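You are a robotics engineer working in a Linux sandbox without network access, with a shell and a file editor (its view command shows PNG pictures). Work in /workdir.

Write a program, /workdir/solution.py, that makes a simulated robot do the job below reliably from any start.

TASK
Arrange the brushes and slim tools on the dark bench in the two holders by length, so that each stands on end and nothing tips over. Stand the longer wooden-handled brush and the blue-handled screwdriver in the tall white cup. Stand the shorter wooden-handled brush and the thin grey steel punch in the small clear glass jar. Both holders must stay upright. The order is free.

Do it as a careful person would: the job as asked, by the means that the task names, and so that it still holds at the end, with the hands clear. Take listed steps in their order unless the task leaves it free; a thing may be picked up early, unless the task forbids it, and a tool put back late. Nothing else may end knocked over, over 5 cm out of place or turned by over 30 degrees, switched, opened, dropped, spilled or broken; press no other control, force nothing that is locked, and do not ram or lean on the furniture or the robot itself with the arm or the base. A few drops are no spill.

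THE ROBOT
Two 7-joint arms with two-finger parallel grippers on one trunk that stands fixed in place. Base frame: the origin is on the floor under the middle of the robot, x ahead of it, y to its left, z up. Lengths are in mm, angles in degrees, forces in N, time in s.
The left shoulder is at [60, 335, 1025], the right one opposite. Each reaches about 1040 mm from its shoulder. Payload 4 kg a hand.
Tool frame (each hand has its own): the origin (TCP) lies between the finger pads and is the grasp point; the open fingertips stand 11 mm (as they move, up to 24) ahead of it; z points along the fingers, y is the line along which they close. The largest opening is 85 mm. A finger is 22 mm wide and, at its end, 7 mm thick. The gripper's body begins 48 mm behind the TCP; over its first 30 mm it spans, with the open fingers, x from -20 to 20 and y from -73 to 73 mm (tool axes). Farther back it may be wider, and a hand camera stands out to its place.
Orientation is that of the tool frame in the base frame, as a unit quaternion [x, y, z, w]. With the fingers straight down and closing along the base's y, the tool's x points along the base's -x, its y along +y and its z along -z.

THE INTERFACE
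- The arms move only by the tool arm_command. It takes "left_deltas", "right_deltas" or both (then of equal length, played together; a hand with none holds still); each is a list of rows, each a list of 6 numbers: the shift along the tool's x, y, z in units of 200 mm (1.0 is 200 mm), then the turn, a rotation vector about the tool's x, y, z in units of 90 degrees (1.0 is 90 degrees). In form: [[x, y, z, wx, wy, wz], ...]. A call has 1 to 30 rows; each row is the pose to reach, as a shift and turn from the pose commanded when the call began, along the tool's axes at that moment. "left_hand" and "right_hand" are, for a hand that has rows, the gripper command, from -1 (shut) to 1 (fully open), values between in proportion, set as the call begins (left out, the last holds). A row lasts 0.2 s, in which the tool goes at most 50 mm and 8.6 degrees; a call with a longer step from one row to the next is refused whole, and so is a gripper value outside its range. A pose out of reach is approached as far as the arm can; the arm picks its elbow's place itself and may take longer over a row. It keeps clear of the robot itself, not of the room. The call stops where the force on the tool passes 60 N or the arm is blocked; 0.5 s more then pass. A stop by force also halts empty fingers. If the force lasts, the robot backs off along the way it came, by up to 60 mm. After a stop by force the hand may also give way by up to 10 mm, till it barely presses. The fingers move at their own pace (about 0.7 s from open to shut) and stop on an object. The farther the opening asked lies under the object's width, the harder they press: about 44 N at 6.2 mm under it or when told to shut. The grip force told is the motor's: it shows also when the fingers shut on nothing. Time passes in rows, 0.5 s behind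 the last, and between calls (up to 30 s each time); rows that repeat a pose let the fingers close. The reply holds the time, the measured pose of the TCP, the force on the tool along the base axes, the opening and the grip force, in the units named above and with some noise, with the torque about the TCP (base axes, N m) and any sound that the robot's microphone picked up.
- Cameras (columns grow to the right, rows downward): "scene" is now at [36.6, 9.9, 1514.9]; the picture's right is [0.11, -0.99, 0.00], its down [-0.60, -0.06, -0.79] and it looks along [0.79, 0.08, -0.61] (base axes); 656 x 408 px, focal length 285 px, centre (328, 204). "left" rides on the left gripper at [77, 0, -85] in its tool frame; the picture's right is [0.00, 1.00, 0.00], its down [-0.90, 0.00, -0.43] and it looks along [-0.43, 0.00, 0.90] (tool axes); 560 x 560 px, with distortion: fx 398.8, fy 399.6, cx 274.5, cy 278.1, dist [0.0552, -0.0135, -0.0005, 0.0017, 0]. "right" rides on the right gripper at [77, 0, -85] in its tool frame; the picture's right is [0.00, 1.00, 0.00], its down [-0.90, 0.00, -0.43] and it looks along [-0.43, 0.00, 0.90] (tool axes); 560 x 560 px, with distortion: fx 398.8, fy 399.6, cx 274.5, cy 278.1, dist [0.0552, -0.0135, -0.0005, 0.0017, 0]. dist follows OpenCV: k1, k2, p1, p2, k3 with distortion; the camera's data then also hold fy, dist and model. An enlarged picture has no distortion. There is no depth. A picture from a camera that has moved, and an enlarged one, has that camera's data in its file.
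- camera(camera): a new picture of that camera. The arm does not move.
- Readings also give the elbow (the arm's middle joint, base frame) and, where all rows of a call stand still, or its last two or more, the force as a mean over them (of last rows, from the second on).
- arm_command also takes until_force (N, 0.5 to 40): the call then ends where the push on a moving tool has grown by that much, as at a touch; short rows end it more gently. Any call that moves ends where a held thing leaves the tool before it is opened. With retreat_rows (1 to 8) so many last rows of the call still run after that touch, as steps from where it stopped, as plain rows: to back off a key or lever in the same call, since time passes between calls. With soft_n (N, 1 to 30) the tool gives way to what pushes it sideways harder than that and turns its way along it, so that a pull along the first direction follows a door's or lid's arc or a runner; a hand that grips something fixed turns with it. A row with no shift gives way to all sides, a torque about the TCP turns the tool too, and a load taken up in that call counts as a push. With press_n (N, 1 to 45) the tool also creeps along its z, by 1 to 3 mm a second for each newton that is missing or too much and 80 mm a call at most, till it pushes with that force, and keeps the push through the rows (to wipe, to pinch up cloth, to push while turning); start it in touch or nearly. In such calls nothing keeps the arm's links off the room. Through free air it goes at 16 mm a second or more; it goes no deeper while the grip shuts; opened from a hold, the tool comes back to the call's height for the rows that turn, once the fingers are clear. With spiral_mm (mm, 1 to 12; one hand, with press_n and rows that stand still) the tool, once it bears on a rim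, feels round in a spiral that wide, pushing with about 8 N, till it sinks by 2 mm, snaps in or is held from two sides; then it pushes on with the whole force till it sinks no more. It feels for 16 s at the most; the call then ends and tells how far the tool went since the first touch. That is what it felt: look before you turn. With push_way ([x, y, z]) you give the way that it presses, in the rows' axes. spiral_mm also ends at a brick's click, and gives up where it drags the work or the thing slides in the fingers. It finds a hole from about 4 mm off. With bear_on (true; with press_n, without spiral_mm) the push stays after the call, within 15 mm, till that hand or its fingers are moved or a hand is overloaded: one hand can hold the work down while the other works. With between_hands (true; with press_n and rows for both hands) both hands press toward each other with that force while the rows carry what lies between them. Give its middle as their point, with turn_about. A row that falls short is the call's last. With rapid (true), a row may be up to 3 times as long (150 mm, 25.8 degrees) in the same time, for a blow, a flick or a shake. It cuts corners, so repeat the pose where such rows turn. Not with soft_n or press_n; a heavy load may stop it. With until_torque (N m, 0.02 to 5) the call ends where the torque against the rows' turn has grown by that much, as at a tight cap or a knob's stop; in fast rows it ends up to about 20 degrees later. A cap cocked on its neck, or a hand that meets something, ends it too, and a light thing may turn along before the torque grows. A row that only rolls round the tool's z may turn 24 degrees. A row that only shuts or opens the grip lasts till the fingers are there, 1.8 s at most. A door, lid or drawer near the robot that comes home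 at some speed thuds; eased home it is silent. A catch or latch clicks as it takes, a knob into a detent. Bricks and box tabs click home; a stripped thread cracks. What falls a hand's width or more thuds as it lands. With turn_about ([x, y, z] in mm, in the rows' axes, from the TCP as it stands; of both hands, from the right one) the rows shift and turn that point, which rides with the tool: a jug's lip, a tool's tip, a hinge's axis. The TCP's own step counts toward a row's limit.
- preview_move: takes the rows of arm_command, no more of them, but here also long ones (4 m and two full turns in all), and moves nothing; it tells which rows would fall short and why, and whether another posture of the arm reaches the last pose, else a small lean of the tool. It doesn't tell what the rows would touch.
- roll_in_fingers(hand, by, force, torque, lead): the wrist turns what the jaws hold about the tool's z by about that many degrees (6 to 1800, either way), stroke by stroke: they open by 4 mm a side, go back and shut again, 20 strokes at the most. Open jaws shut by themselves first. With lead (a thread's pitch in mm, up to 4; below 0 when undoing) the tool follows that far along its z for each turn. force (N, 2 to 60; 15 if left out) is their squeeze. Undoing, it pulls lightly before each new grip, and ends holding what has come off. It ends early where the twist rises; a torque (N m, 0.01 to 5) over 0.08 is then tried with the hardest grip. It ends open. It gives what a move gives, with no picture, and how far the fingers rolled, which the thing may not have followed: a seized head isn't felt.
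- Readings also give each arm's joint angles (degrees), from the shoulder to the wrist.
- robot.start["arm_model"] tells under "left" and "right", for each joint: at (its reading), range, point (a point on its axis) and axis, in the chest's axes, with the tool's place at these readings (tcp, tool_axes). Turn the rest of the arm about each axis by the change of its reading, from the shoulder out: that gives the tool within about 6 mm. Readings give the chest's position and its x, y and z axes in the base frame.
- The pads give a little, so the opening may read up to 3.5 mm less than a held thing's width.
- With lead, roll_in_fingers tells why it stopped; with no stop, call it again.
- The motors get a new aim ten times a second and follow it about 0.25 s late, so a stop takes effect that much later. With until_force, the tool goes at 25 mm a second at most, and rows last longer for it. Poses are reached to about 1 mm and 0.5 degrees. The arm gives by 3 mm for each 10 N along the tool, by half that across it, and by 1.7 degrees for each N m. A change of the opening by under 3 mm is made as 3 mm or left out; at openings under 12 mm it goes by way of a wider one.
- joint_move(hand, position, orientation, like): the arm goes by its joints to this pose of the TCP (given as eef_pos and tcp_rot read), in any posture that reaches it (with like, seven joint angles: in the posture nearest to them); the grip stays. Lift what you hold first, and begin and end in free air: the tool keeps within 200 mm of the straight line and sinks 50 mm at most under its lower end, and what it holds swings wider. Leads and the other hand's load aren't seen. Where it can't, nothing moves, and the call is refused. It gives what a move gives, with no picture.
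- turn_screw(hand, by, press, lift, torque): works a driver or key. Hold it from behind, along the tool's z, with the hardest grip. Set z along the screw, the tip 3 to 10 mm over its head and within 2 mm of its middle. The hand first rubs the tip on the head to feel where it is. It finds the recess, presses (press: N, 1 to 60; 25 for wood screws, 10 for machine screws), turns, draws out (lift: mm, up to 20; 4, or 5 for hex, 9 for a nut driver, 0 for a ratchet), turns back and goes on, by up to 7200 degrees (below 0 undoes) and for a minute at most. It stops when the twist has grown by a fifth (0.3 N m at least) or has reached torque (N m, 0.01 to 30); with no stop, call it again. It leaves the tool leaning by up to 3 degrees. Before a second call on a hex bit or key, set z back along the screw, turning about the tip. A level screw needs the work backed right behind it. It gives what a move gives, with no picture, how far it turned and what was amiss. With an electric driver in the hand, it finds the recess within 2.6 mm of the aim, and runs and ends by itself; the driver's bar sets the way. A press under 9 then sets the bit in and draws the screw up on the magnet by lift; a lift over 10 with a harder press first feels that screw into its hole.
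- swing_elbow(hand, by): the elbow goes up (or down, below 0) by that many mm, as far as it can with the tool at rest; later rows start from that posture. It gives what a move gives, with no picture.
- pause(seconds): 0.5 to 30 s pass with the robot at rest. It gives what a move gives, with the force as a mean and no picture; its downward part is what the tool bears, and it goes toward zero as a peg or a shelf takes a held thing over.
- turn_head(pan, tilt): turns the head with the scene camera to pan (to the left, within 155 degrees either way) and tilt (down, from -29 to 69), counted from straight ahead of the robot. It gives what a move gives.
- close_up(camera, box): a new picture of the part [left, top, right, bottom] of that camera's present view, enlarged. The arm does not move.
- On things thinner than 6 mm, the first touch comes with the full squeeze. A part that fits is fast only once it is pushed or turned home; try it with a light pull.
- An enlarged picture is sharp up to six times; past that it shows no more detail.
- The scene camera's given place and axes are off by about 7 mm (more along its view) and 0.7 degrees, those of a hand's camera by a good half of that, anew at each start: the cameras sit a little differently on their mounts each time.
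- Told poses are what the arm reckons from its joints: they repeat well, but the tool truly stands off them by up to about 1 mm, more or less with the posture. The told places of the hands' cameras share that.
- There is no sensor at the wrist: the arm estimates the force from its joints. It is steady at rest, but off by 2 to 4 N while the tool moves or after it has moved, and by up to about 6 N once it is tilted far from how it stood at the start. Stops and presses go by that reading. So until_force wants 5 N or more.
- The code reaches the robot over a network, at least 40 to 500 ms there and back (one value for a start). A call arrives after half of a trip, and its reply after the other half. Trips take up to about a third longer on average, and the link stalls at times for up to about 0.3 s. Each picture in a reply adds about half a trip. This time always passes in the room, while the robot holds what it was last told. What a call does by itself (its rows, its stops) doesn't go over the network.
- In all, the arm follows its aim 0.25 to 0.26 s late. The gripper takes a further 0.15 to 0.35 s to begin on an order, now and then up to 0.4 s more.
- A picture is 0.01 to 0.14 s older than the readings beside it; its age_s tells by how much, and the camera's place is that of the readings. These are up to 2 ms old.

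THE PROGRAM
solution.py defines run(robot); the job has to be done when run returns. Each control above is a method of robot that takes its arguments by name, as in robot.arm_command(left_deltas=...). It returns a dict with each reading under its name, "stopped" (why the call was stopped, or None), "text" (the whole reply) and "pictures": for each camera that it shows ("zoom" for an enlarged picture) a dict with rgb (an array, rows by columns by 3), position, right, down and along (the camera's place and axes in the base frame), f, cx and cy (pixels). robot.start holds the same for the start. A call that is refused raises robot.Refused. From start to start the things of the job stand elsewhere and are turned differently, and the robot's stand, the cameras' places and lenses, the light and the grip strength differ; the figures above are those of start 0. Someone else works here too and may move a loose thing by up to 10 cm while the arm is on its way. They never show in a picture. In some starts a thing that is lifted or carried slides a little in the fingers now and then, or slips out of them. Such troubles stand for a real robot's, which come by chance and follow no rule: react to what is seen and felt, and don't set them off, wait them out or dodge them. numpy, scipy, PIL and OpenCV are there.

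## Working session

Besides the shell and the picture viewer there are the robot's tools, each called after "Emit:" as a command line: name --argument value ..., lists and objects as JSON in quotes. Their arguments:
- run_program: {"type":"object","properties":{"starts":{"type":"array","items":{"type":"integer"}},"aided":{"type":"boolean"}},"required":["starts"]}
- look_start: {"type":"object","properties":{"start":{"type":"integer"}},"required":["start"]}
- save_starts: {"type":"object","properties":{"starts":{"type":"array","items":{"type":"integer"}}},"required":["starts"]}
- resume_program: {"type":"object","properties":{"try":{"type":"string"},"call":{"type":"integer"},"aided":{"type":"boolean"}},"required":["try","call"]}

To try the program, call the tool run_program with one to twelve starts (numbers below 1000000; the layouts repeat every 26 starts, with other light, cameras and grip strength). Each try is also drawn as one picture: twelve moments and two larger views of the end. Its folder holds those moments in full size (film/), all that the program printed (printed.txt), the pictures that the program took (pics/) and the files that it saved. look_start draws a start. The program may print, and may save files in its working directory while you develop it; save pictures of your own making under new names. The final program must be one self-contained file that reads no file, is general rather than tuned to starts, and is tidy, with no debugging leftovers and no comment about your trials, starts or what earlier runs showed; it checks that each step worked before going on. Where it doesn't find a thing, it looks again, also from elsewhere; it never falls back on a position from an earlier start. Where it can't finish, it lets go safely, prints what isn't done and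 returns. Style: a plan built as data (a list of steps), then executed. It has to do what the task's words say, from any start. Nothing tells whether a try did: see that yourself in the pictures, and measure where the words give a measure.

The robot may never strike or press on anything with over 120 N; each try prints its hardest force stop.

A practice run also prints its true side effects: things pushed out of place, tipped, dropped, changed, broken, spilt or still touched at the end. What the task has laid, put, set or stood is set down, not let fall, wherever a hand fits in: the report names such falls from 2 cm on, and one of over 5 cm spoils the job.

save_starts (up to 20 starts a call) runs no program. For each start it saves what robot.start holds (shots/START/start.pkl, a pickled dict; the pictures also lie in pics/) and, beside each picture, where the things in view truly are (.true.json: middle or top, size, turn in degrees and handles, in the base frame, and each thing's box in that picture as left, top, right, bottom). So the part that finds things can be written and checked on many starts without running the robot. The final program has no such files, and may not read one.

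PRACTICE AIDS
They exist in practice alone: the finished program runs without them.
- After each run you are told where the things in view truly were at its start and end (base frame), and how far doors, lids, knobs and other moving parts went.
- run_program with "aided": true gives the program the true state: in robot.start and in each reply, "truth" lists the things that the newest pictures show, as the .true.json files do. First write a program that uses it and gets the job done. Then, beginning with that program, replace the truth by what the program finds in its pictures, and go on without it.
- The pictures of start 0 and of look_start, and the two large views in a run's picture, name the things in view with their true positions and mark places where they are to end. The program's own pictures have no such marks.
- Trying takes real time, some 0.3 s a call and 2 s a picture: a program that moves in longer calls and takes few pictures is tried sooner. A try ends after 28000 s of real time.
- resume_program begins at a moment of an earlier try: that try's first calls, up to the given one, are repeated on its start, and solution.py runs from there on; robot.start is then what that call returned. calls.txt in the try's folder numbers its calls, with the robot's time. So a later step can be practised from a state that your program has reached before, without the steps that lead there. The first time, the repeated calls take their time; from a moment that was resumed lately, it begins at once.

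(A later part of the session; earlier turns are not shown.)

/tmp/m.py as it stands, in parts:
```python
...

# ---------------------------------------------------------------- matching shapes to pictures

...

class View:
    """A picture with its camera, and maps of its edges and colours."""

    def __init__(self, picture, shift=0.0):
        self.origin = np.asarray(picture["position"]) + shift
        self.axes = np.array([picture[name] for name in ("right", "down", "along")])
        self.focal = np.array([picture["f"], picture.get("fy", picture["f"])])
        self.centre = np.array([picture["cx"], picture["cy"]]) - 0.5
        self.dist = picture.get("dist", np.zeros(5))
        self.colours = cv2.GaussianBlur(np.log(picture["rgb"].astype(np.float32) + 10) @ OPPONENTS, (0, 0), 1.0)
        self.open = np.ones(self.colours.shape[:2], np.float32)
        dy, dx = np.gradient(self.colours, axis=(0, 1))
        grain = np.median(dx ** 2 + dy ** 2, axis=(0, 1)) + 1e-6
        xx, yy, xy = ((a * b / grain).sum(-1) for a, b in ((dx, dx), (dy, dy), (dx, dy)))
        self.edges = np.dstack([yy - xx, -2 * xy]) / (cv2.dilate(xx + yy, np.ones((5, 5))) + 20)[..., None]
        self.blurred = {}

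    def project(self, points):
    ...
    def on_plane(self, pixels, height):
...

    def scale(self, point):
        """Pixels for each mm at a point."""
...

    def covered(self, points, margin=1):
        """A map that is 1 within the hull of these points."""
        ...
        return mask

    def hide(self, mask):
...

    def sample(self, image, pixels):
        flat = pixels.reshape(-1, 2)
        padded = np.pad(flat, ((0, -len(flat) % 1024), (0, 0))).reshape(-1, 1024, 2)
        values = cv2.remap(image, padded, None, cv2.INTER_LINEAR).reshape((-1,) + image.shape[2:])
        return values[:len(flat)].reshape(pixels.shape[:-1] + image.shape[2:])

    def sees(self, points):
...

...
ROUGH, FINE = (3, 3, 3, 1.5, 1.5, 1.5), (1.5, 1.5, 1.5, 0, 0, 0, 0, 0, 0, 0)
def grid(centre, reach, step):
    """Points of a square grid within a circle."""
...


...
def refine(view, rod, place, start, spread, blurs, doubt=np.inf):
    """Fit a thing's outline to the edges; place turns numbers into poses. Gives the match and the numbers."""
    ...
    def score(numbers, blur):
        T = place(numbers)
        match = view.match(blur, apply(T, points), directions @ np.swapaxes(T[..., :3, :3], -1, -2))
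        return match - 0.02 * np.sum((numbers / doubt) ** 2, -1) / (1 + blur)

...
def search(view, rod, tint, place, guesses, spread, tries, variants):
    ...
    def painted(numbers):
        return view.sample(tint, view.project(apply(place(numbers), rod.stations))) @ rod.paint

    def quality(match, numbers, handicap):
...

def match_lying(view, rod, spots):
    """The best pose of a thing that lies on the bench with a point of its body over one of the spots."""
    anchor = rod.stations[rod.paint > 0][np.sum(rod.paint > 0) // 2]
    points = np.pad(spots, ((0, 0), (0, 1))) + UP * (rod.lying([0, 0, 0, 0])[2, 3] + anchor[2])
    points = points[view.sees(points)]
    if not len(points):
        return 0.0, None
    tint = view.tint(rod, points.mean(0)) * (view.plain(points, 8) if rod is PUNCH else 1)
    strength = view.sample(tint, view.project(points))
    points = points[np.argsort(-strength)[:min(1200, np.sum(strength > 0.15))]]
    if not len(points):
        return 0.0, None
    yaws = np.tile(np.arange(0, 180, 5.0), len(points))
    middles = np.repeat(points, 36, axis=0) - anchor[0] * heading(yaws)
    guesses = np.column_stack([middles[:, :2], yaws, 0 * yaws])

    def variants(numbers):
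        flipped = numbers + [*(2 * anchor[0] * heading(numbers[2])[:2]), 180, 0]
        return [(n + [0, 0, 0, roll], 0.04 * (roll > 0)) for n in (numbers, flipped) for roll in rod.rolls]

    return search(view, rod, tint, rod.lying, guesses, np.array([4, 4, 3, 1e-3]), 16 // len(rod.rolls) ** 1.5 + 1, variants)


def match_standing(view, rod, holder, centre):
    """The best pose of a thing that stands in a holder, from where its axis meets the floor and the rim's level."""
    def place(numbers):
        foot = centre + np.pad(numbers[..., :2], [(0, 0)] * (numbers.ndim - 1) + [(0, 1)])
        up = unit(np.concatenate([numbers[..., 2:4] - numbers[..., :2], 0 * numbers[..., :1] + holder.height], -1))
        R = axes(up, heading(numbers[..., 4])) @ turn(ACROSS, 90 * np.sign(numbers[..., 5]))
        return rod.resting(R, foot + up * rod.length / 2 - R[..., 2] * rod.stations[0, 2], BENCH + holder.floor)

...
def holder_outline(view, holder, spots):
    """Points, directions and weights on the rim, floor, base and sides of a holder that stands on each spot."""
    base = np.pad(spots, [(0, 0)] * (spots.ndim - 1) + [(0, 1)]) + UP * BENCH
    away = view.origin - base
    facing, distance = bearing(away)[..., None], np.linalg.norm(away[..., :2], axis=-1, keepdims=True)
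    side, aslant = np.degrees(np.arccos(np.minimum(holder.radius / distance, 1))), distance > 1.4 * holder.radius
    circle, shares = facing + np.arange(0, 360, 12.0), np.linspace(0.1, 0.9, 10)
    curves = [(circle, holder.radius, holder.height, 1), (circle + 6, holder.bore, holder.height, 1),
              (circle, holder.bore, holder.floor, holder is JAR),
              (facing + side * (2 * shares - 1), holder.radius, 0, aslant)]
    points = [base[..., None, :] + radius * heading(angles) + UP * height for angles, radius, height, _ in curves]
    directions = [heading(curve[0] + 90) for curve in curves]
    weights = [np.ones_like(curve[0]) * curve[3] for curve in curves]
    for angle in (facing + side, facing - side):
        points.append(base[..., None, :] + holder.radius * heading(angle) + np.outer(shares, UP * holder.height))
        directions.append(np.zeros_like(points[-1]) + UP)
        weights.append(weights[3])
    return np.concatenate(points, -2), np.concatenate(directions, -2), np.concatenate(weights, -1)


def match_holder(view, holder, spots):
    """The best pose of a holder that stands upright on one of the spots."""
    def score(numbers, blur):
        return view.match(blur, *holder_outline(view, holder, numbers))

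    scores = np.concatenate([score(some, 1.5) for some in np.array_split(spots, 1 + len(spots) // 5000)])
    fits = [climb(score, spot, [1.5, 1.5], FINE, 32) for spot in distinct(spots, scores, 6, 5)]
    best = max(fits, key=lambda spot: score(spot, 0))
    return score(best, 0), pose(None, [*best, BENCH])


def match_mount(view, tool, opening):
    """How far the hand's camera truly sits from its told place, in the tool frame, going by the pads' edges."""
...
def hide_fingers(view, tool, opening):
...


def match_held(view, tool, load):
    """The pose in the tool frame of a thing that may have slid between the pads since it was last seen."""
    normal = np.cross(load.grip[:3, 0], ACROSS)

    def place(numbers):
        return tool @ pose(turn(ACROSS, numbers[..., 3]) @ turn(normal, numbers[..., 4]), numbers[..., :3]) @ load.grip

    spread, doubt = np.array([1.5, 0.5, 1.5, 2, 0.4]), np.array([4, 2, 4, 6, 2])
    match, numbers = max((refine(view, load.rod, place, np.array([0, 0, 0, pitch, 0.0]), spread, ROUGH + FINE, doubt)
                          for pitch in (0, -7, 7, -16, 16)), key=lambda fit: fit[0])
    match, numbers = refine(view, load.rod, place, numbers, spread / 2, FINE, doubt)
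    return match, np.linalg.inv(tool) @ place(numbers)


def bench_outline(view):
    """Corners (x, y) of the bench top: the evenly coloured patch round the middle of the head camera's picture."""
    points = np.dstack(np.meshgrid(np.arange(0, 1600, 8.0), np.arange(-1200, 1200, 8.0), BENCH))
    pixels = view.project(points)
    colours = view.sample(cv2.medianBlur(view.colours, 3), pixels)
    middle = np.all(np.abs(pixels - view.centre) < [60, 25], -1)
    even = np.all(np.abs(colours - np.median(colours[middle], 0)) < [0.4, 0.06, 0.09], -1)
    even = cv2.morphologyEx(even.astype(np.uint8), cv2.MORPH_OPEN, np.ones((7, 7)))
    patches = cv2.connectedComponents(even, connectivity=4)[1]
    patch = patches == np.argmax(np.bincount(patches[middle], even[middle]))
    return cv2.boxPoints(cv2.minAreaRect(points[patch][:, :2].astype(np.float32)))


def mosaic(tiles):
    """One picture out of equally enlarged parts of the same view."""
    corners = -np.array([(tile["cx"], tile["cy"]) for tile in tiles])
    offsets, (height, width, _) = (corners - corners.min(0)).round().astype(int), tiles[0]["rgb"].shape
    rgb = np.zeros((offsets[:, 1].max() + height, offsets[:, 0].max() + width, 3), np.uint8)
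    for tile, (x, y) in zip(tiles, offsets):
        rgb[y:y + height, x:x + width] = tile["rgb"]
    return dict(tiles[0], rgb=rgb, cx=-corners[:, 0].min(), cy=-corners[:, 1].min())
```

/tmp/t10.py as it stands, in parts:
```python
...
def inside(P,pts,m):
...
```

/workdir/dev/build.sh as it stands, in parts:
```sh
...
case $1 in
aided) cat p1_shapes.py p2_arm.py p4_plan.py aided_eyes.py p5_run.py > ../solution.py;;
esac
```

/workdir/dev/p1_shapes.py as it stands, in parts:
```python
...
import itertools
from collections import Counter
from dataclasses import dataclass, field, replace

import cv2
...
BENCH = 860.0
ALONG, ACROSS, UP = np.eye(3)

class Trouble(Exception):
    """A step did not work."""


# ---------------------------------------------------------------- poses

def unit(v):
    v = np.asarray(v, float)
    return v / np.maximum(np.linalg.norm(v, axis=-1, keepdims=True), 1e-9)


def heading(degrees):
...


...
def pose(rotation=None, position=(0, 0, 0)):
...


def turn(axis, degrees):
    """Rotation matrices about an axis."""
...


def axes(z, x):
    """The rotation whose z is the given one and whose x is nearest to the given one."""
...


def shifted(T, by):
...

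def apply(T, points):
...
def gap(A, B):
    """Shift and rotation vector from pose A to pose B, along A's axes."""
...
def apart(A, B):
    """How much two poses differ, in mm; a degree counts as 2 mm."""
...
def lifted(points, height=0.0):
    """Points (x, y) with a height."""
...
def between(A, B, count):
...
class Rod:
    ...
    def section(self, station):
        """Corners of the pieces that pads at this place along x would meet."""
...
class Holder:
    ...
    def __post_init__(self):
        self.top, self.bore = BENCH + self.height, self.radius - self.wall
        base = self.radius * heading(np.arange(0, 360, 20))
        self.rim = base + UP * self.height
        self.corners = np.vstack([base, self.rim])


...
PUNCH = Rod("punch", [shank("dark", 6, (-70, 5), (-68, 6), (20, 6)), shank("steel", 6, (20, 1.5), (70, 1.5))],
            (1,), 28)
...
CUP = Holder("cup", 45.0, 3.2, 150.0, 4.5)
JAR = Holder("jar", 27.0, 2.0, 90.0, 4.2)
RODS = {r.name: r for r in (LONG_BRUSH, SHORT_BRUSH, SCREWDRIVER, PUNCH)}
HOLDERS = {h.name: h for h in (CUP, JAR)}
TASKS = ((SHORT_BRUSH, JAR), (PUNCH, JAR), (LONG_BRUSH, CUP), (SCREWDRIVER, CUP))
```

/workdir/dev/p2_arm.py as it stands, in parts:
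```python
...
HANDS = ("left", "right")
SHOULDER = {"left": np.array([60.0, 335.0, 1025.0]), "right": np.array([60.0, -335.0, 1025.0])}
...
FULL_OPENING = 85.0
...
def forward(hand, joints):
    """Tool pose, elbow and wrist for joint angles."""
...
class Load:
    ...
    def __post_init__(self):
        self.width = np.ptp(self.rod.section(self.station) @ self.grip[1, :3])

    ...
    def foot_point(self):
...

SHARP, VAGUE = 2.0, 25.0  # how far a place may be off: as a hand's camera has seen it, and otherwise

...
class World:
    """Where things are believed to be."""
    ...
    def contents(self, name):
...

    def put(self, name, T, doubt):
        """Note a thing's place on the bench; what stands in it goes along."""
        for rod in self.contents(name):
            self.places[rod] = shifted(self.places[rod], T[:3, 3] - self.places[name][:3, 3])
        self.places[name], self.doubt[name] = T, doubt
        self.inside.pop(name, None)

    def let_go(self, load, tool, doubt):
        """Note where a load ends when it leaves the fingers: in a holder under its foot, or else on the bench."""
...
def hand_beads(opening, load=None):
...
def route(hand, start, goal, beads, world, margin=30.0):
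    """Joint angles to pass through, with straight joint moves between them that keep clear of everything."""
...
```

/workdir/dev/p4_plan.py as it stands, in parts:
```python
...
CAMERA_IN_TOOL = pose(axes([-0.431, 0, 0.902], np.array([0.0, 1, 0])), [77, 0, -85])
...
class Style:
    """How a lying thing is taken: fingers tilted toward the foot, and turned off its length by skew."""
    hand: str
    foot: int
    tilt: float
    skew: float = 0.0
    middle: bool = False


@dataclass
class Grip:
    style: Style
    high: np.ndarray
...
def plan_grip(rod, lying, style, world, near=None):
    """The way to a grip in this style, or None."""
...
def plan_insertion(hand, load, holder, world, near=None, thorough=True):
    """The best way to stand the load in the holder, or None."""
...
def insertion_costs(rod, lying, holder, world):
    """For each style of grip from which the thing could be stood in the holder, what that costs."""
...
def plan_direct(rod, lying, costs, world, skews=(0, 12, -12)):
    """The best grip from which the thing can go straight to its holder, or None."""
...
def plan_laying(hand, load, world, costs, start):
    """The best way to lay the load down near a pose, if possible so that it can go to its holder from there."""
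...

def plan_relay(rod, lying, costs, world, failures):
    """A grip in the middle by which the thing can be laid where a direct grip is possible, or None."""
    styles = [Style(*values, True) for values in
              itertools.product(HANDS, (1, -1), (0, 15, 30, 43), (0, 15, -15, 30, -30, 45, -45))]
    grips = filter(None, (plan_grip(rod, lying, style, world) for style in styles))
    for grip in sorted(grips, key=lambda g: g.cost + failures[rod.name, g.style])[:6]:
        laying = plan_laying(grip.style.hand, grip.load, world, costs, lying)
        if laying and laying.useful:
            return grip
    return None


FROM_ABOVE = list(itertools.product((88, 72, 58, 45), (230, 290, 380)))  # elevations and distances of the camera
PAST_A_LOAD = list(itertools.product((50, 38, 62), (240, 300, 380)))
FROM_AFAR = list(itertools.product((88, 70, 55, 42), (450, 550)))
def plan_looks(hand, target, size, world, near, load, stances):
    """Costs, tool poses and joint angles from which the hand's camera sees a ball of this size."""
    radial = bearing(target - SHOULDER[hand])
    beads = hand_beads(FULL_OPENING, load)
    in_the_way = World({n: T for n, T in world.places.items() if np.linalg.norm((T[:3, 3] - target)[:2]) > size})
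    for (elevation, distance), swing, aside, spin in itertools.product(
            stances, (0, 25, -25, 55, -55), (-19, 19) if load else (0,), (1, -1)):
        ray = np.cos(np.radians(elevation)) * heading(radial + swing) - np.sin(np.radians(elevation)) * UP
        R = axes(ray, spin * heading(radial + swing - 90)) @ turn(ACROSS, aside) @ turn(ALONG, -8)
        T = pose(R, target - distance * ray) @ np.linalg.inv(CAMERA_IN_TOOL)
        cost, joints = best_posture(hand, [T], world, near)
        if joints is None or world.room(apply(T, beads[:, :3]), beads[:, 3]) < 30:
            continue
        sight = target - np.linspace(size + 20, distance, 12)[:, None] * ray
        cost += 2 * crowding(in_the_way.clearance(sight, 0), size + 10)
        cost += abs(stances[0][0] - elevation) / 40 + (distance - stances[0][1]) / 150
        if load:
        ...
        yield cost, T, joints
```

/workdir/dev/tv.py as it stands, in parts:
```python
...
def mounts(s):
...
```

View /workdir/v/a.png

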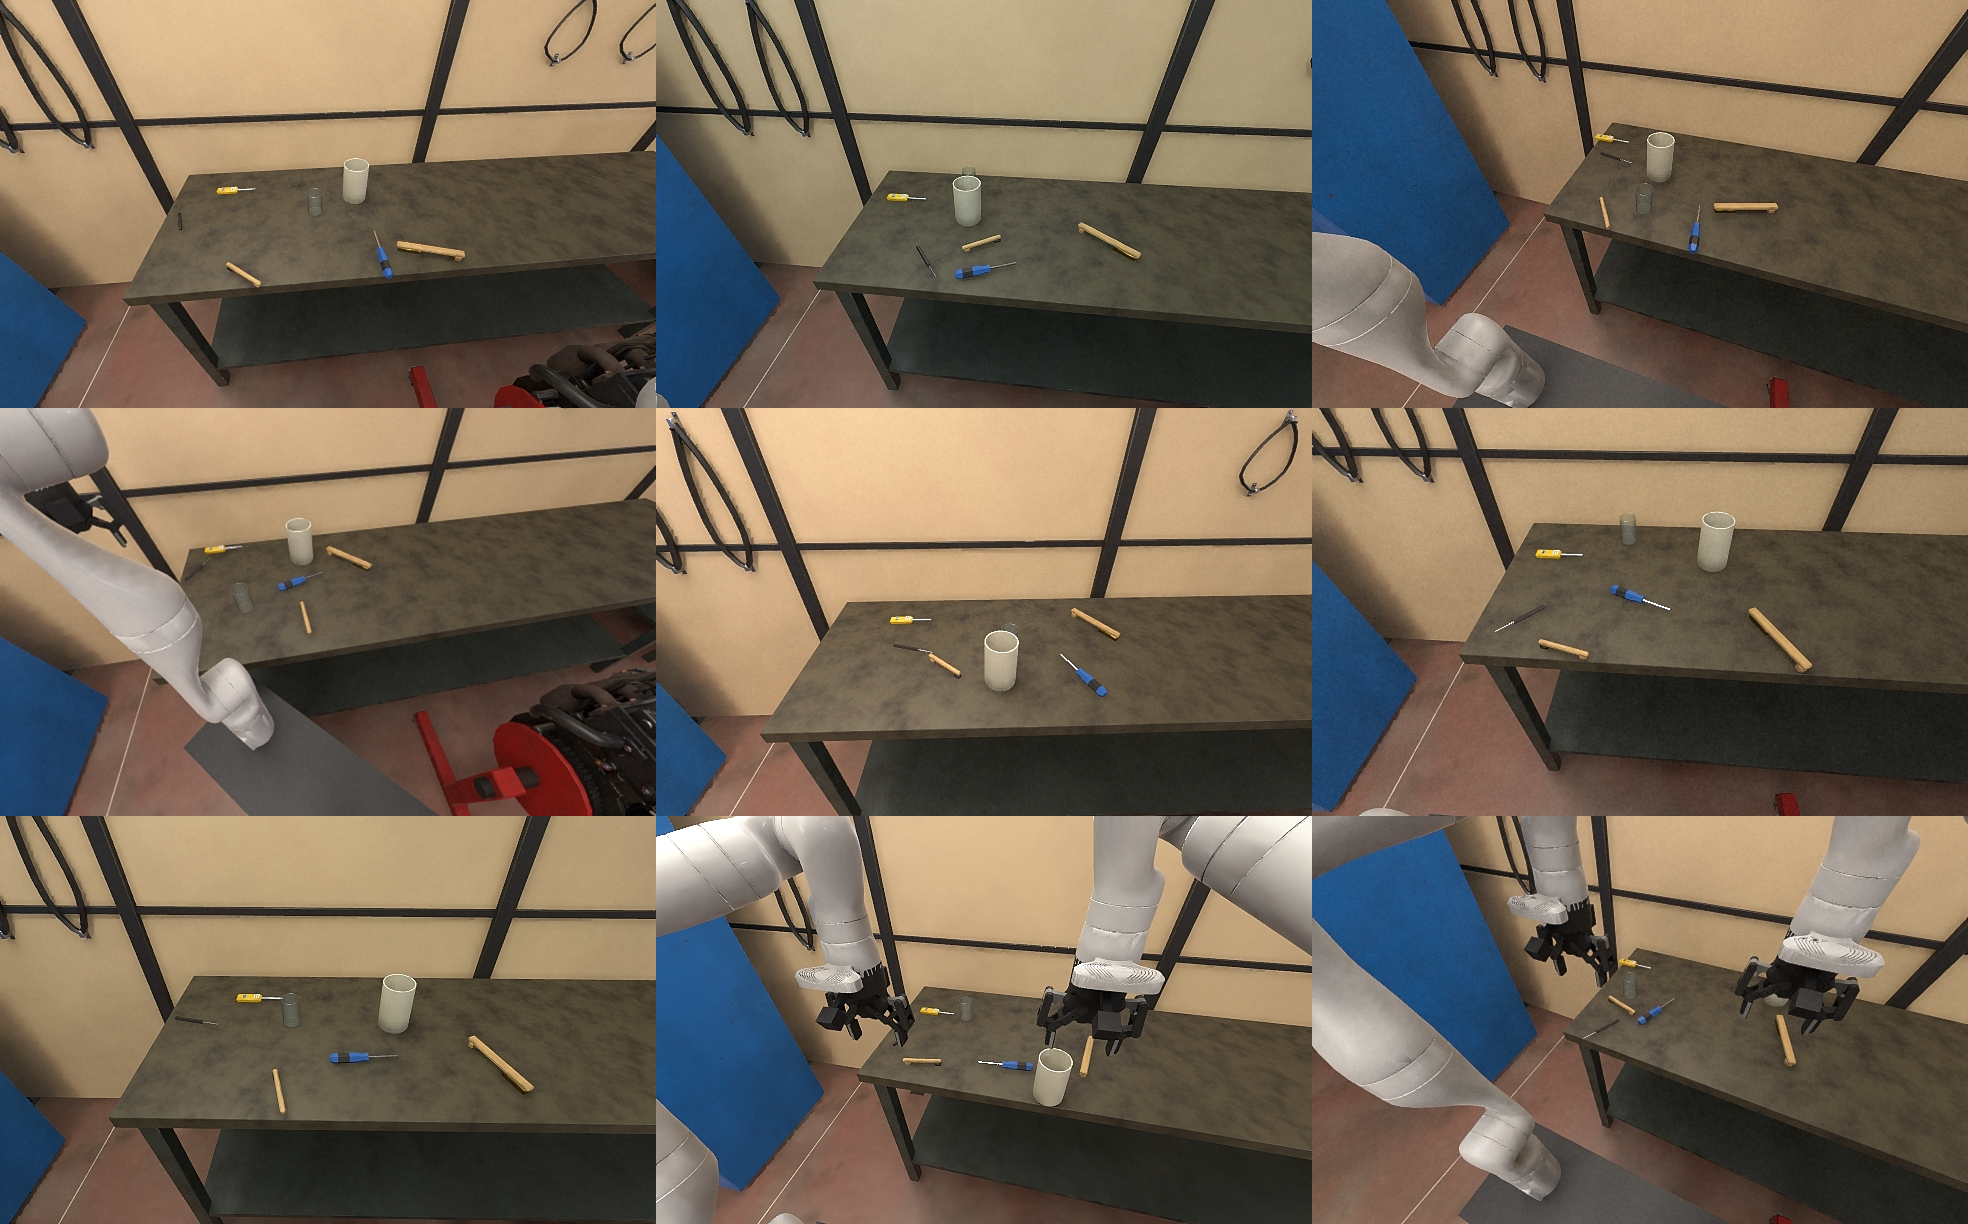

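```bash
cd /workdir/dev && cat > /tmp/edit1.py <<'E'
import re
def sub(path, old, new, count=1):
    s=open(path).read()
    assert s.count(old)>=1, (path, old[:60])
    open(path,'w').write(s.replace(old,new) if count==0 else s.replace(old,new,count))
p1,p2,p3,p4='p1_shapes.py','p2_arm.py','p3_vision.py','p4_plan.py'
sub(p1,"from collections import Counter\n","from collections import Counter\nfrom copy import copy\n")
sub(p1,'''class Trouble(Exception):
    """A step did not work."""
''','''class Trouble(Exception):
    """A step did not work."""
    weight = 1


class Lost(Trouble):
    """A thing is not to be found anywhere."""
    weight = 4
''')
sub(p1,'''        self.corners = np.vstack([base, self.rim])
''','''        self.corners = np.vstack([base, self.rim])
''')
sub(p1,'''HOLDERS = {h.name: h for h in (CUP, JAR)}
''','''HOLDERS = {h.name: h for h in (CUP, JAR)}
THINGS = {**HOLDERS, **RODS}
''')
sub(p2,"np.ptp(self.rod.section(self.station) @ self.grip[1, :3])","np.ptp(self.rod.section(self.station)[:, 1:] @ self.grip[1, 1:3])")
sub(p2,"SHARP, VAGUE = 2.0, 25.0  # how far a place may be off: as a hand's camera has seen it, and otherwise",
"SHARP, LOOSE, VAGUE = 2.0, 12.0, 25.0  # how far a place may be off: seen from near, just let go, otherwise")
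sub(p2,'''        for rod in self.contents(name):
            self.places[rod] = shifted(self.places[rod], T[:3, 3] - self.places[name][:3, 3])
''','''        for rod in self.contents(name):
            shift = T[:3, 3] - self.places[name][:3, 3]
            self.places[rod] = shifted(self.places[rod], shift)
            if np.linalg.norm(shift) > LOOSE:
                self.doubt[rod] = LOOSE
''')
sub(p2,'''    def put(self, name, T, doubt):''','''    def is_sharp(self, *names):
        return all(self.doubt.get(name) == SHARP for name in names)

    def put(self, name, T, doubt):''')
# ---- vision
sub(p3,'''class View:''','''def camera_pose(picture):
    return pose(np.column_stack([picture[name] for name in ("right", "down", "along")]), picture["position"])


class View:''')
sub(p3,'''        self.origin = np.asarray(picture["position"]) + shift
        self.axes = np.array([picture[name] for name in ("right", "down", "along")])
''','''        self.origin, self.axes = picture["position"] + np.asarray(shift), camera_pose(picture)[:3, :3].T
''')
s=open(p3).read()
s=re.sub(r"    def on_plane.*?\n\n","",s,1,re.S)
open(p3,'w').write(s)
sub(p3,'''    def sample(self, image, pixels):''','''    def hide_thing(self, thing, T, margin):
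        """Hide a holder or a rod at this pose, and so many mm round it."""
        for piece in thing.parts if thing.name in RODS else [thing]:
            self.hide(self.covered(apply(T, piece.corners), 1 + int(margin * self.scale(T[:3, 3]))))

    def sample(self, image, pixels):''')
sub(p3,"return match - 0.02 * np.sum((numbers / doubt) ** 2, -1) / (1 + blur)","return match - 0.03 * np.log1p(np.sum((numbers / doubt) ** 2, -1)) / (1 + blur)")
sub(p3,'''        return view.sample(tint, view.project(apply(place(numbers), rod.stations))) @ rod.paint
''','''        pixels = view.project(apply(place(numbers), rod.stations))
        return view.sample(tint, pixels) @ rod.paint / np.maximum(view.sample(view.open, pixels) @ rod.paint.clip(0), 0.55)
''')
sub(p3,'''def match_lying(view, rod, spots):
    """The best pose of a thing that lies on the bench with a point of its body over one of the spots."""
    anchor = rod.stations[rod.paint > 0][np.sum(rod.paint > 0) // 2]
    points = np.pad(spots, ((0, 0), (0, 1))) + UP * (rod.lying([0, 0, 0, 0])[2, 3] + anchor[2])
''','''def match_lying(view, rod, spots, pointing):
    """The best pose of a thing that lies with a point of its body over one of the spots, in doubt pointing this way."""
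    anchor = rod.stations[rod.paint > 0][np.sum(rod.paint > 0) // 2]
    points = lifted(spots, rod.lying([0, 0, 0, 0])[2, 3] + anchor[2])
''')
sub(p3,'''        return [(n + [0, 0, 0, roll], 0.04 * (roll > 0)) for n in (numbers, flipped) for roll in rod.rolls]
''','''        return [(n + [0, 0, 0, roll], 0.04 * (roll > 0) + 0.06 * (heading(n[2]) @ pointing < 0))
                for n in (numbers, flipped) for roll in rod.rolls]
''')
sub(p3,'''        foot = centre + np.pad(numbers[..., :2], [(0, 0)] * (numbers.ndim - 1) + [(0, 1)])
        up = unit(np.concatenate([numbers[..., 2:4] - numbers[..., :2], 0 * numbers[..., :1] + holder.height], -1))
''','''        foot, up = centre + lifted(numbers[..., :2]), unit(lifted(numbers[..., 2:4] - numbers[..., :2], holder.height))
''')
sub(p3,"    base = np.pad(spots, [(0, 0)] * (spots.ndim - 1) + [(0, 1)]) + UP * BENCH\n","    base = lifted(spots, BENCH)\n")
sub(p3,'''    scores = np.concatenate([score(some, 1.5)''','''    if not len(spots):
        return 0.0, None
    scores = np.concatenate([score(some, 1.5)''')
sub(p3,'''    spread, doubt = np.array([1.5, 0.5, 1.5, 2, 0.4]), np.array([4, 2, 4, 6, 2])
    match, numbers = max((refine(view, load.rod, place, np.array([0, 0, 0, pitch, 0.0]), spread, ROUGH + FINE, doubt)
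                          for pitch in (0, -7, 7, -16, 16)), key=lambda fit: fit[0])
    match, numbers = refine(view, load.rod, place, numbers, spread / 2, FINE, doubt)
    return match, np.linalg.inv(tool) @ place(numbers)
''','''    def best_of(starts, share, blurs):
        spread, doubt = share * np.array([1.5, 0.5, 1.5, 2, 0.4]), np.array([4, 2, 4, 6, 2])
        return max((refine(view, load.rod, place, start, spread, blurs, doubt) for start in starts), key=lambda fit: fit[0])

    numbers = best_of(np.outer([0, -7, 7, -16, 16, -28, 28, -42, 42], [0, 0, 0, 1.0, 0]), 1, ROUGH + FINE)[1]
    lengthwise = turn(ACROSS, numbers[3]) @ load.grip[:3, 0]
    match, numbers = best_of(numbers + np.outer([0, -6, 6, -13, 13], [*lengthwise, 0, 0]), 0.6, FINE)
    return match, np.linalg.inv(tool) @ place(numbers)
''')
s=open(p3).read()
i,j=s.index('def bench_outline'),s.index('def mosaic')
s=s[:i]+s[j:]
open(p3,'w').write(s)
# ---- planning
sub(p4,'''    middle: bool = False

''','''    middle: bool = False

    def kind(self):
        return self.hand, self.foot, self.tilt, self.middle

''')
sub(p4,"def plan_relay(rod, lying, costs, world, failures):","def plan_relay(rod, lying, costs, world, tried):")
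sub(p4,"g.cost + failures[rod.name, g.style]","g.cost + tried[g.style.kind()]")
sub(p4,'''        sight = target - np.linspace(size + 20, distance, 12)[:, None] * ray
''','''        sight = target + np.r_[np.linspace(-distance, -size - 20, 12), (BENCH - target[2]) / ray[2]][:, None] * ray
''')
E
python /tmp/edit1.py
cat > p35_eyes.py <<'E'


# ---------------------------------------------------------------- seeing

class Bench:
    """The bench top: the evenly coloured patch round the middle of the head camera's picture."""
    CELL, CORNER, CELLS = 8.0, np.array([0.0, -1200.0]), (200, 300)

    def __init__(self, view):
        points = self.CORNER + self.CELL * np.moveaxis(np.indices(self.CELLS), 0, -1)
        pixels = view.project(lifted(points, BENCH))
        colours = view.sample(cv2.medianBlur(view.colours, 3), pixels)
        central = np.all(np.abs(pixels - view.centre) < [60, 25], -1)
        even = np.all(np.abs(colours - np.median(colours[central], 0)) < [0.4, 0.06, 0.09], -1)
        even = cv2.morphologyEx(even.astype(np.uint8), cv2.MORPH_OPEN, np.ones((7, 7)))
        patches = cv2.connectedComponents(even, connectivity=4)[1]
        patch = patches == np.argmax(np.bincount(patches[central], even[central], 1))
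        self.bare = self.CELL * cv2.distanceTransform(patch.astype(np.uint8), cv2.DIST_L2, 3)
        middle, size, angle = cv2.minAreaRect(points[patch].astype(np.float32))
        self.middle, self.half = np.array(middle), np.sort(size) / 2
        self.axes = heading(angle + 90.0 * np.argsort(size))[:, :2]
        self.axes *= np.sign(self.axes[0] @ self.middle)

    def is_likely(self):
        return 200 < self.half[0] < 450

    def inset(self, points):
        """How far points lie within the edges."""
        return (self.half - np.abs((points[..., :2] - self.middle) @ self.axes.T)).min(-1)

    def to_wall(self, points):
        return self.half[0] + 50 - (points[..., :2] - self.middle) @ self.axes[0]

    def is_bare(self, points):
        cells = np.clip((points[..., :2] - self.CORNER) / self.CELL, 0, np.subtract(self.CELLS, 1)).astype(int)
        return self.bare[cells[..., 0], cells[..., 1]] > 40

    def spots(self, step, inset):
        """Points (x, y) in reach of an arm, at most a step apart and this far within the edges."""
        lines = [np.linspace(-half, half, 2 + int(2 * half / step)) for half in self.half - inset]
        points = self.middle + np.stack(np.meshgrid(*lines), -1).reshape(-1, 2) @ self.axes
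        return points[np.min([np.linalg.norm(points - s[:2], axis=1) for s in SHOULDER.values()], 0) < 1050]


class Eyes:
    """Takes pictures and enters what they show into the world."""
    TILE = np.array([240, 150])

    def __init__(self, robot, world, arms):
        self.robot, self.world, self.tool_in_camera, self.mounts = robot, world, {}, {}
        for arm in arms:
            picture = robot.start["pictures"][arm.hand]
            self.tool_in_camera[arm.hand] = np.linalg.inv(camera_pose(picture)) @ arm.pose
            self.mounts[arm.hand] = match_mount(View(picture), arm.pose, arm.width)

    def picture(self, camera):
        return self.robot.camera(camera=camera)["pictures"][camera]

    def find_bench(self):
        for pan in (0, 25, -25, 0):
            bench = Bench(View(self.picture("scene")))
            if bench.is_likely():
                return bench
            self.robot.turn_head(pan=pan, tilt=45)
        raise Lost("the bench is not to be seen")

    def survey(self, wanted):
        """Scan enlarged pictures of the whole bench from the head camera."""
        bench = self.world.bench = self.world.bench or self.find_bench()
        wide, spots = self.picture("scene"), bench.spots(4, 0)
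        pixels = View(wide).project(np.vstack([lifted(spots, BENCH), lifted(spots, CUP.top)]))
        last = np.array(wide["rgb"].shape[1::-1]) - self.TILE
        low, high = (np.clip(corner, 0, last).astype(int) for corner in (pixels.min(0), pixels.max(0) - self.TILE))
        corners = itertools.product(*(np.unique([*range(a, b, size), b]) for a, b, size in zip(low, high, self.TILE)))
        tiles = [self.robot.close_up(camera="scene", box=np.r_[corner, corner + self.TILE].tolist())["pictures"]["zoom"]
                 for corner in corners]
        return self.scan(View(mosaic(tiles)), spots, wanted, anywhere=True)

    def through(self, arm, follow=True):
        """A view from a hand with its fingers and load hidden; with follow, the load's place is measured first."""
        picture = self.picture(arm.hand)
        tool = camera_pose(picture) @ self.tool_in_camera[arm.hand]
        if self.mounts[arm.hand][0] < 0.5 and arm.width > FULL_OPENING - 5:
            again = match_mount(View(picture), tool, arm.width)
            self.mounts[arm.hand] = max(self.mounts[arm.hand], again, key=lambda fit: fit[0])
        view = View(picture, tool[:3, :3] @ self.mounts[arm.hand][1])
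        hide_fingers(view, tool, arm.width)
        if arm.load and follow:
            quality, grip = match_held(view, tool, arm.load)
            if quality < 0.35:
                raise Trouble(f"the {arm.load.rod.name} does not sit in the fingers as it should")
            arm.load = replace(arm.load, grip=grip)
        if arm.load:
            view.hide_thing(arm.load.rod, tool @ arm.load.grip, 2.5)
        return view

    def look(self, arm, wanted, anywhere=False):
        """Scan a picture from a hand. Tells whether the wanted thing is in it."""
        view, spots = self.through(arm), self.world.bench.spots(2, -30)
        rays = lifted(spots, BENCH) - view.origin
        distance = np.linalg.norm(rays, axis=1)
        spots = spots[(distance < 750) & (rays @ view.axes[2] > 0.7 * distance)]
        return self.scan(view, spots, wanted, anywhere, arm.load and arm.load.rod)

    def scan(self, view, spots, wanted, anywhere, held=None):
        """Match one thing after the other, each near its last place, and hide it from the matches that follow."""
        world, found = self.world, False
        for name, thing in THINGS.items():
            if thing is held or (name in world.inside and thing is not wanted):
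                continue
            last, area = world.places.get(name), spots
            if last is not None and not (anywhere and thing is wanted):
                area = spots[np.linalg.norm(spots - last[:2, 3], axis=1) < 170]
            if name in HOLDERS:
                (quality, T), needed = match_holder(view, thing, area), 0.3
            else:
                pointing = last[:3, 0] if world.is_sharp(name) else UP
                (quality, T), needed = match_lying(view, thing, area, pointing), 0.42
            sharp = T is not None and np.linalg.norm(T[:3, 3] - view.origin) < 560
            if quality < needed * (1 if sharp else 0.75):
                T = last if thing is not wanted else None
            elif thing is wanted or last is None or (sharp and view.sees(apply(T, thing.corners)).mean() > 0.85):
                world.put(name, T, SHARP if sharp else VAGUE)
                found |= thing is wanted
                if sharp and thing is wanted and name in HOLDERS:
                    self.see_contents(copy(view), thing)
            if T is not None:
                view.hide_thing(thing, T, 2)
                for rod in world.contents(name):
                    view.hide_thing(RODS[rod], world.places[rod], world.doubt[rod] + 3)
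        return found

    def see_contents(self, view, holder):
        """Measure how the things stand in a holder, unless that is known."""
        world, T = self.world, self.world.places[holder.name]
        if holder is CUP:
            view.hide(view.covered(apply(T, holder.corners)) - view.covered(apply(T, holder.rim)))
        for name in world.contents(holder.name):
            if not world.is_sharp(name):
                quality, standing_pose = match_standing(view, RODS[name], holder, T[:3, 3])
                if quality > 0.3:
                    world.places[name], world.doubt[name] = standing_pose, SHARP
            if world.is_sharp(name):
                view.hide_thing(RODS[name], world.places[name], 1)

    def may_be_there(self, view, holder):
        """False if enough of the holder's place is in view and its outline is not."""
        spots = grid(self.world.places[holder.name][:3, 3], 4, 1)
        points, directions, weights = holder_outline(view, holder, spots)
        return (np.average(view.sees(points), weights=weights) < 0.1
                or view.match(0, points, directions, weights, least=0.08).max() > 0.17)
E
cat > p5_run.py <<'E'


# ---------------------------------------------------------------- moving

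PARKED = {"left": np.array([-85.0, 6, 0, 76, 0, 98, 0]), "right": np.array([-85.0, 6, 0, 76, 0, 98, 0])}


class Arm:
    """One arm: its latest readings, what it holds, and checked moves."""

    def __init__(self, robot, hand, world):
        self.robot, self.hand, self.world = robot, hand, world
        self.load, self.trail = None, []
        self.read(robot.start)

    def read(self, reply, aim=None):
        self.pose = pose(Rotation.from_quat(reply[f"{self.hand}_tcp_rot"]).as_matrix(), reply[f"{self.hand}_eef_pos"])
        self.aim = aim if aim is not None and not reply["stopped"] and apart(self.pose, aim) < 10 else self.pose
        self.joints = np.array(reply[f"{self.hand}_joint angles"])
        self.width = reply[f"{self.hand}_width"]
        if self.load and self.width < 0.5 * self.load.width:
            load, self.load = self.load, None
            self.world.let_go(load, self.pose, VAGUE)
            raise Trouble(f"the {load.rod.name} slipped out of the fingers")
        return reply["stopped"]

    def call(self, control, aim, **arguments):
        try:
            reply = getattr(self.robot, control)(**arguments)
        except self.robot.Refused as refusal:
            raise Trouble(f"{control} was refused: {refusal}") from None
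        return self.read(reply, aim)

    def set_opening(self, opening):
        if abs(opening - self.width) > 1:
            command = float(np.clip(2 * opening / FULL_OPENING - 1, -1, 1))
            self.call("arm_command", self.aim, **{f"{self.hand}_deltas": [[0.0] * 6] * 3, f"{self.hand}_hand": command})

    def grasp(self, load):
        """Shut the fingers and check by their opening that they hold this load or its twin."""
        opening, twin = self.width, load.twin()
        self.set_opening(0)
        if abs(twin.width - self.width) < abs(load.width - self.width) - 0.3:
            load = twin
        if not load.width - 3.5 < self.width < load.width + 2:
            self.set_opening(opening)
            self.world.doubt[load.rod.name] = VAGUE
            raise Trouble(f"the fingers missed the {load.rod.name}")
        self.load = load
        del self.world.places[load.rod.name], self.world.doubt[load.rod.name]

    def release(self, extra, way_out):
        """Open the fingers by a little and take them away."""
        load, self.load, self.trail = self.load, None, [way_out]
        self.world.let_go(load, self.pose, LOOSE)
        self.set_opening(load.width + extra)
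        self.line(way_out, 8)

    def move(self, target, step=25.0, touch=None):
        """Go straight to a pose, by this many mm a row; with touch, stop at that force. Tells if it was stopped."""
        for _ in range(8):
            shift, spin = gap(self.aim, target)
            count = int(max(np.linalg.norm(shift) / step, np.linalg.norm(spin) / min(5.0, step))) + 1
            shares = np.minimum(np.arange(1, count + 2) / count, 1)[:30, None]
            rows = np.hstack([shares * shift / 200, shares * spin / 90]).tolist()
            guard = {"until_force": touch} if touch else {}
            aim = between(self.aim, target, count + 1)[min(count, 30)]
            stopped = self.call("arm_command", aim, **{f"{self.hand}_deltas": rows}, **guard)
            if stopped or count <= 30:
                return stopped
        return None

    def line(self, target, step=25.0, touch=None):
        """Go straight to a pose that has to be reached."""
        for _ in range(2):
            stopped = self.move(target, step, touch)
            if stopped:
                raise Trouble(f"the {self.hand} hand was stopped: {stopped}")
            if apart(self.pose, target) < 3:
                self.trail.append(target)
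                return
        raise Trouble(f"the {self.hand} hand fell short of its aim")

    def touch_down(self, target):
        """Lower the load till it bears, which has to happen about at this pose."""
        touched = self.move(shifted(target, 5 * UP), 3, touch=8) or self.move(shifted(target, -16 * UP), 0.8, touch=5)
        if not touched or self.pose[2, 3] > target[2, 3] + 12:
            raise Trouble(f"the {self.load.rod.name} did not come to rest at the expected height")

    def withdraw(self):
        """Go back up the way that the hand has come down."""
        while self.trail:
            T = self.trail[-1]
            if T[2, 3] > self.pose[2, 3] - 3 and apart(self.pose, T) > 3:
                self.move(T, 8)
            self.trail.pop()

    def travel(self, target, joints):
        """Go by the joints, clear of all things, to a pose in the given posture."""
        if apart(self.pose, target) < 1.5:
            return
        stations, last, self.trail = [], self.joints, []
        for corner in route(self.hand, last, joints, hand_beads(self.width, self.load), self.world):
            count = int(np.max(np.abs(corner - last) / [35, 25, 50, 30, 50, 40, 70])) + 1
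            stations += list(np.linspace(last, corner, count + 1)[1:])
            last = corner
        for i, station in enumerate(stations):
            T = target if i == len(stations) - 1 else forward(self.hand, station)[0]
            stopped = self.call("joint_move", T, hand=self.hand, position=T[:3, 3].tolist(), like=station.tolist(),
                                orientation=Rotation.from_matrix(T[:3, :3]).as_quat().tolist())
            if stopped:
                self.trail = [shifted(self.pose, 60 * UP)]
                raise Trouble(f"the {self.hand} arm was stopped: {stopped}")
        if apart(self.pose, target) > 8:
            raise Trouble(f"the {self.hand} arm did not arrive")
        self.trail = [target]

    def park(self):
        T = forward(self.hand, PARKED)[0]
        if apart(self.pose, T) > 30:
            self.travel(T, PARKED)


# ---------------------------------------------------------------- the job

PATIENCE = 8  # setbacks with one thing after which it is given up


@dataclass
class Step:
    action: str
    things: tuple = ()

    def __str__(self):
        return " ".join([self.action, *(f"'{thing.name}'" for thing in self.things)])


class Job:
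    """Builds the list of steps that remain to be done, and carries them out."""

    def __init__(self, robot):
        self.world = World()
        self.arms = {hand: Arm(robot, hand, self.world) for hand in HANDS}
        self.eyes = Eyes(robot, self.world, self.arms.values())
        self.setbacks = Counter()                         # by the name of the thing
        self.tried = {name: Counter() for name in RODS}   # kinds of grip
        self.costs = {}                                   # of the styles of grip for the rod last fetched
        self.chances = 0                                  # insertions that may still be tried with the present grip
        self.doubted = None                               # the place at which a holder last seemed to be missing

    def plan(self):
        def postponement(task):
            return sum(self.setbacks[rod.name] for rod, holder in TASKS if holder is task[1]) // 3

        arm, holders = self.carrier(), [(holder,) for holder in HOLDERS.values()]
        tasks = sorted((task for task in TASKS if task[0].name not in self.world.inside), key=postponement)
        tasks = [task for task in tasks if all(self.setbacks[thing.name] < PATIENCE for thing in task)]
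        steps = [Step("withdraw")] if self.world.bench else [Step("survey")]
        if arm:
            task = next((task for task in tasks if task[0] is arm.load.rod), None)
            if task and self.chances:
                steps += [Step("insert", task), Step("confirm", task[1:])]
                tasks = [other for other in tasks if other is not task]
            else:
                steps += [Step("lay", (arm.load.rod,))]
        holders = [(holder,) for holder in HOLDERS.values() if self.setbacks[holder.name] < PATIENCE]
        steps += [Step("locate", holder) for holder in holders]
        for task in tasks:
            steps += [Step("locate", task[:1]), Step("fetch", task), Step("insert", task), Step("confirm", task[1:])]
        return steps + [Step("confirm", holder) for holder in holders] + [Step("park")]

    def execute(self):
        """Carry out the plan; after a step that did not work, plan again from the state that it left."""
        steps = self.plan()
        while steps and self.setbacks.total() < 5 * PATIENCE:
            step = steps.pop(0)
            try:
                getattr(self, step.action)(*step.things)
            except Trouble as trouble:
                print(f"{step}: {trouble}")
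                self.setbacks[step.things[0].name if step.things else step.action] += trouble.weight
                steps = self.plan()

    def carrier(self):
        return next((arm for arm in self.arms.values() if arm.load), None)

    def withdraw(self):
        for arm in self.arms.values():
            arm.withdraw()

    def park(self, but=None):
        for arm in self.arms.values():
            if arm is not but:
                arm.park()

    def survey(self, wanted=None):
        self.park()
        return self.eyes.survey(wanted)

    def visit(self, target, size, stances, count, near=None):
        """Bring a hand's camera to so many different views of a target; yields the arm at each."""
        arms = [self.carrier()] if self.carrier() else self.arms.values()
        looks = [(*look, arm) for arm in arms for look in
                 plan_looks(arm.hand, target, size, self.world, arm.joints if near is None else near, arm.load, stances)]
        for _ in range(count):
            if not looks:
                return
            _, T, joints, arm = min(looks, key=lambda look: look[0])
            eye = (T @ CAMERA_IN_TOOL)[:3, 3]
            looks = [look for look in looks if np.linalg.norm((look[1] @ CAMERA_IN_TOOL)[:3, 3] - eye) > 110]
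            self.park(but=arm)
            arm.travel(T, joints)
            if not arm.load:
                arm.set_opening(FULL_OPENING)
            yield arm

    def look_at(self, thing, stances=FROM_ABOVE, near=None):
        """Look at a thing's place till it and what stands in it are seen from near. Tells if the thing was."""
        world, seen = self.world, False
        if thing.name in world.places:
            height, size = (thing.height, thing.radius) if thing.name in HOLDERS else (0, 40)
            for arm in self.visit(lifted(world.places[thing.name][:2, 3], BENCH + height), size, stances, 3, near):
                seen |= self.eyes.look(arm, thing) and world.is_sharp(thing.name)
                if seen and world.is_sharp(*world.contents(thing.name)):
                    break
        return seen

    def search(self, thing):
        """Look for a thing where it was, then with the head camera, then from the hands all over the bench."""
        if self.look_at(thing) or (self.survey(thing) and self.look_at(thing)):
            return True
        spots, last = self.world.bench.spots(320, 130), self.world.places.get(thing.name, self.world.places.get(CUP.name))
        for spot in spots if last is None else sorted(spots, key=lambda spot: np.linalg.norm(spot - last[:2, 3])):
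            if any(self.eyes.look(arm, thing, anywhere=True) for arm in self.visit(lifted(spot, BENCH), 40, FROM_AFAR, 1)):
                if self.look_at(thing):
                    return True
        return False

    def locate(self, thing):
        """Make sure of a thing's place, and of what stands in it."""
        world = self.world
        if world.is_sharp(thing.name, *world.contents(thing.name)):
            return
        if not self.search(thing):
            raise Lost(f"the {thing.name} is not to be found")
        for name in world.contents(thing.name):
            if not world.is_sharp(name) and self.search(RODS[name]):
                raise Trouble(f"the {name} is not in the {thing.name}")

    def confirm(self, holder):
        """See afresh that a holder stands upright with all that was put into it."""
        self.world.doubt.update(dict.fromkeys(self.world.contents(holder.name), LOOSE))
        self.locate(holder)

    def fetch(self, rod, holder):
        """Take a thing so that it can be stood in the holder; if it lies badly for that, first lay it elsewhere."""
        for _ in range(3):
            lying, tried = self.world.places[rod.name], self.tried[rod.name]
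            self.costs = {style: cost + 0.6 * tried[style.kind()]
                          for style, cost in insertion_costs(rod, lying, holder, self.world).items()}
            grip = plan_direct(rod, lying, self.costs, self.world) or plan_relay(rod, lying, self.costs, self.world, tried)
            if not grip:
                break
            self.take(grip)
            if not grip.style.middle:
                self.chances = 3
                return
            self.lay(rod)
            self.locate(rod)
        self.world.doubt[rod.name] = self.world.doubt[holder.name] = LOOSE
        raise Trouble(f"no grip on the {rod.name} serves to stand it in the {holder.name}")

    def aim_anew(self, arm, grip):
        rod = grip.load.rod
        if not self.eyes.look(arm, rod):
            self.world.doubt[rod.name] = VAGUE
            raise Trouble(f"the {rod.name} is not where it was")
        better = plan_grip(rod, self.world.places[rod.name], grip.style, self.world, arm.joints)
        if not better or apart(better.at, grip.at) > 25:
            raise Trouble(f"the {rod.name} does not lie as the grip was planned")
        return better

    def take(self, grip):
        rod, arm, self.chances = grip.load.rod, self.arms[grip.style.hand], 0
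        self.tried[rod.name][grip.style.kind()] += 1
        self.park(but=arm)
        arm.travel(grip.high, grip.joints)
        arm.set_opening(FULL_OPENING)
        grip = self.aim_anew(arm, grip)
        arm.set_opening(grip.opening)
        for _ in range(3):
            arm.line(grip.near)
            grip = self.aim_anew(arm, grip)
            if apart(arm.pose, grip.near) < 4:
                break
        arm.line(shifted(grip.at, 6 * UP), 5, touch=9)
        if rod is PUNCH:  # so thin that the fingertips have to feel for the bench
            arm.move(shifted(grip.at, -8 * UP), 0.7, touch=5)
        else:
            arm.move(grip.at, 2, touch=9)
        arm.grasp(grip.load)
        arm.line(grip.near, 10)
        arm.line(grip.high)
        self.eyes.through(arm)

    def lay(self, rod):
        arm = self.carrier()
        laying = plan_laying(arm.hand, arm.load, self.world, self.costs, arm.pose @ arm.load.grip)
        if not laying:
            raise Trouble(f"there is no room to lay the {rod.name} down")
        arm.travel(laying.high, laying.joints)
        arm.line(shifted(laying.at, 20 * UP), 5, touch=9)
        arm.touch_down(laying.at)
        arm.release(16, laying.high)

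    def way_in(self, arm, holder):
        way = plan_insertion(arm.hand, arm.load, holder, self.world, arm.joints)
        if not way:
            self.chances = 0
            raise Trouble(f"the {arm.load.rod.name} cannot be stood in the {holder.name} from this grip")
        return way

    def check_holder(self, view, holder):
        """Stop if the holder seems to be gone, unless a fresh look has already cleared that doubt."""
        place = self.world.places[holder.name]
        if (self.doubted is None or apart(self.doubted, place) > 5) and not self.eyes.may_be_there(view, holder):
            self.doubted = place
            raise Trouble(f"the {holder.name} seems to have moved")

    def insert(self, rod, holder):
        arm, self.chances = self.carrier(), self.chances - 1
        if not self.look_at(holder, PAST_A_LOAD, self.way_in(arm, holder).joints):
            self.world.doubt[holder.name], self.chances = VAGUE, 0
            raise Trouble(f"the {holder.name} is not where it was")
        for _ in range(3):
            way, foot = self.way_in(arm, holder), arm.load.foot_point()
            arm.travel(way.approach, way.joints)
            view = self.eyes.through(arm)
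            if np.linalg.norm(arm.load.foot_point() - foot) < 3:
                break
        else:
            raise Trouble(f"the {rod.name} does not keep still in the fingers")
        self.check_holder(view, holder)
        arm.line(way.hover, 15)
        arm.line(between(way.hover, way.deep, 3)[1], 4, touch=8)
        self.check_holder(self.eyes.through(arm, follow=False), holder)
        arm.line(way.deep, 4, touch=8)
        arm.touch_down(way.rest)
        arm.release(10, way.away)
        self.doubted = None

    def give_up_load(self):
        """Lower what a hand still holds till it bears, and let go of it there."""
        arm = self.carrier()
        if arm:
            above = arm.pose
            if arm.move(shifted(above, (BENCH - above[2, 3]) * UP), 4, touch=6):
                arm.release(16, above)

    def report(self):
        world = self.world
        open_points = [f"the {rod.name} was not seen to stand in the {holder.name}" for rod, holder in TASKS
                       if world.inside.get(rod.name) != holder.name or not world.is_sharp(rod.name, holder.name)]
        print("Not done: " + "; ".join(open_points) if open_points else "Done: all four stand in their holders.")


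def run(robot):
    job = Job(robot)
    try:
        job.execute()
        job.give_up_load()
    except Trouble as trouble:
        print(trouble)
    job.report()
E
python - <<'E'
s=open('/workdir/dev/p5_run.py').read()
s=s.replace('''PARKED = {"left": np.array([-85.0, 6, 0, 76, 0, 98, 0]), "right": np.array([-85.0, 6, 0, 76, 0, 98, 0])}''','''PARKED = np.array([-85.0, 6, 0, 76, 0, 98, 0])  # joint angles that put either arm out to its side''')
s=s.replace('''        arm, holders = self.carrier(), [(holder,) for holder in HOLDERS.values()]
''','''        arm = self.carrier()
''')
open('/workdir/dev/p5_run.py','w').write(s)
E
cat > mk.sh <<'E'
cd /workdir/dev; cat p1_shapes.py p2_arm.py p4_plan.py p3_vision.py p35_eyes.py p5_run.py > /tmp/m.py
E
sh mk.sh; python -V; cd /tmp && python -c "import m"; wc /tmp/m.py
```

```text
Python 3.13.15
 1562  9191 75641 /tmp/m.py/tmp/edit1.py:52: DeprecationWarning: 'count' is passed as positional argument
  s=re.sub(r"    def on_plane.*?\n\n","",s,1,re.S)
```

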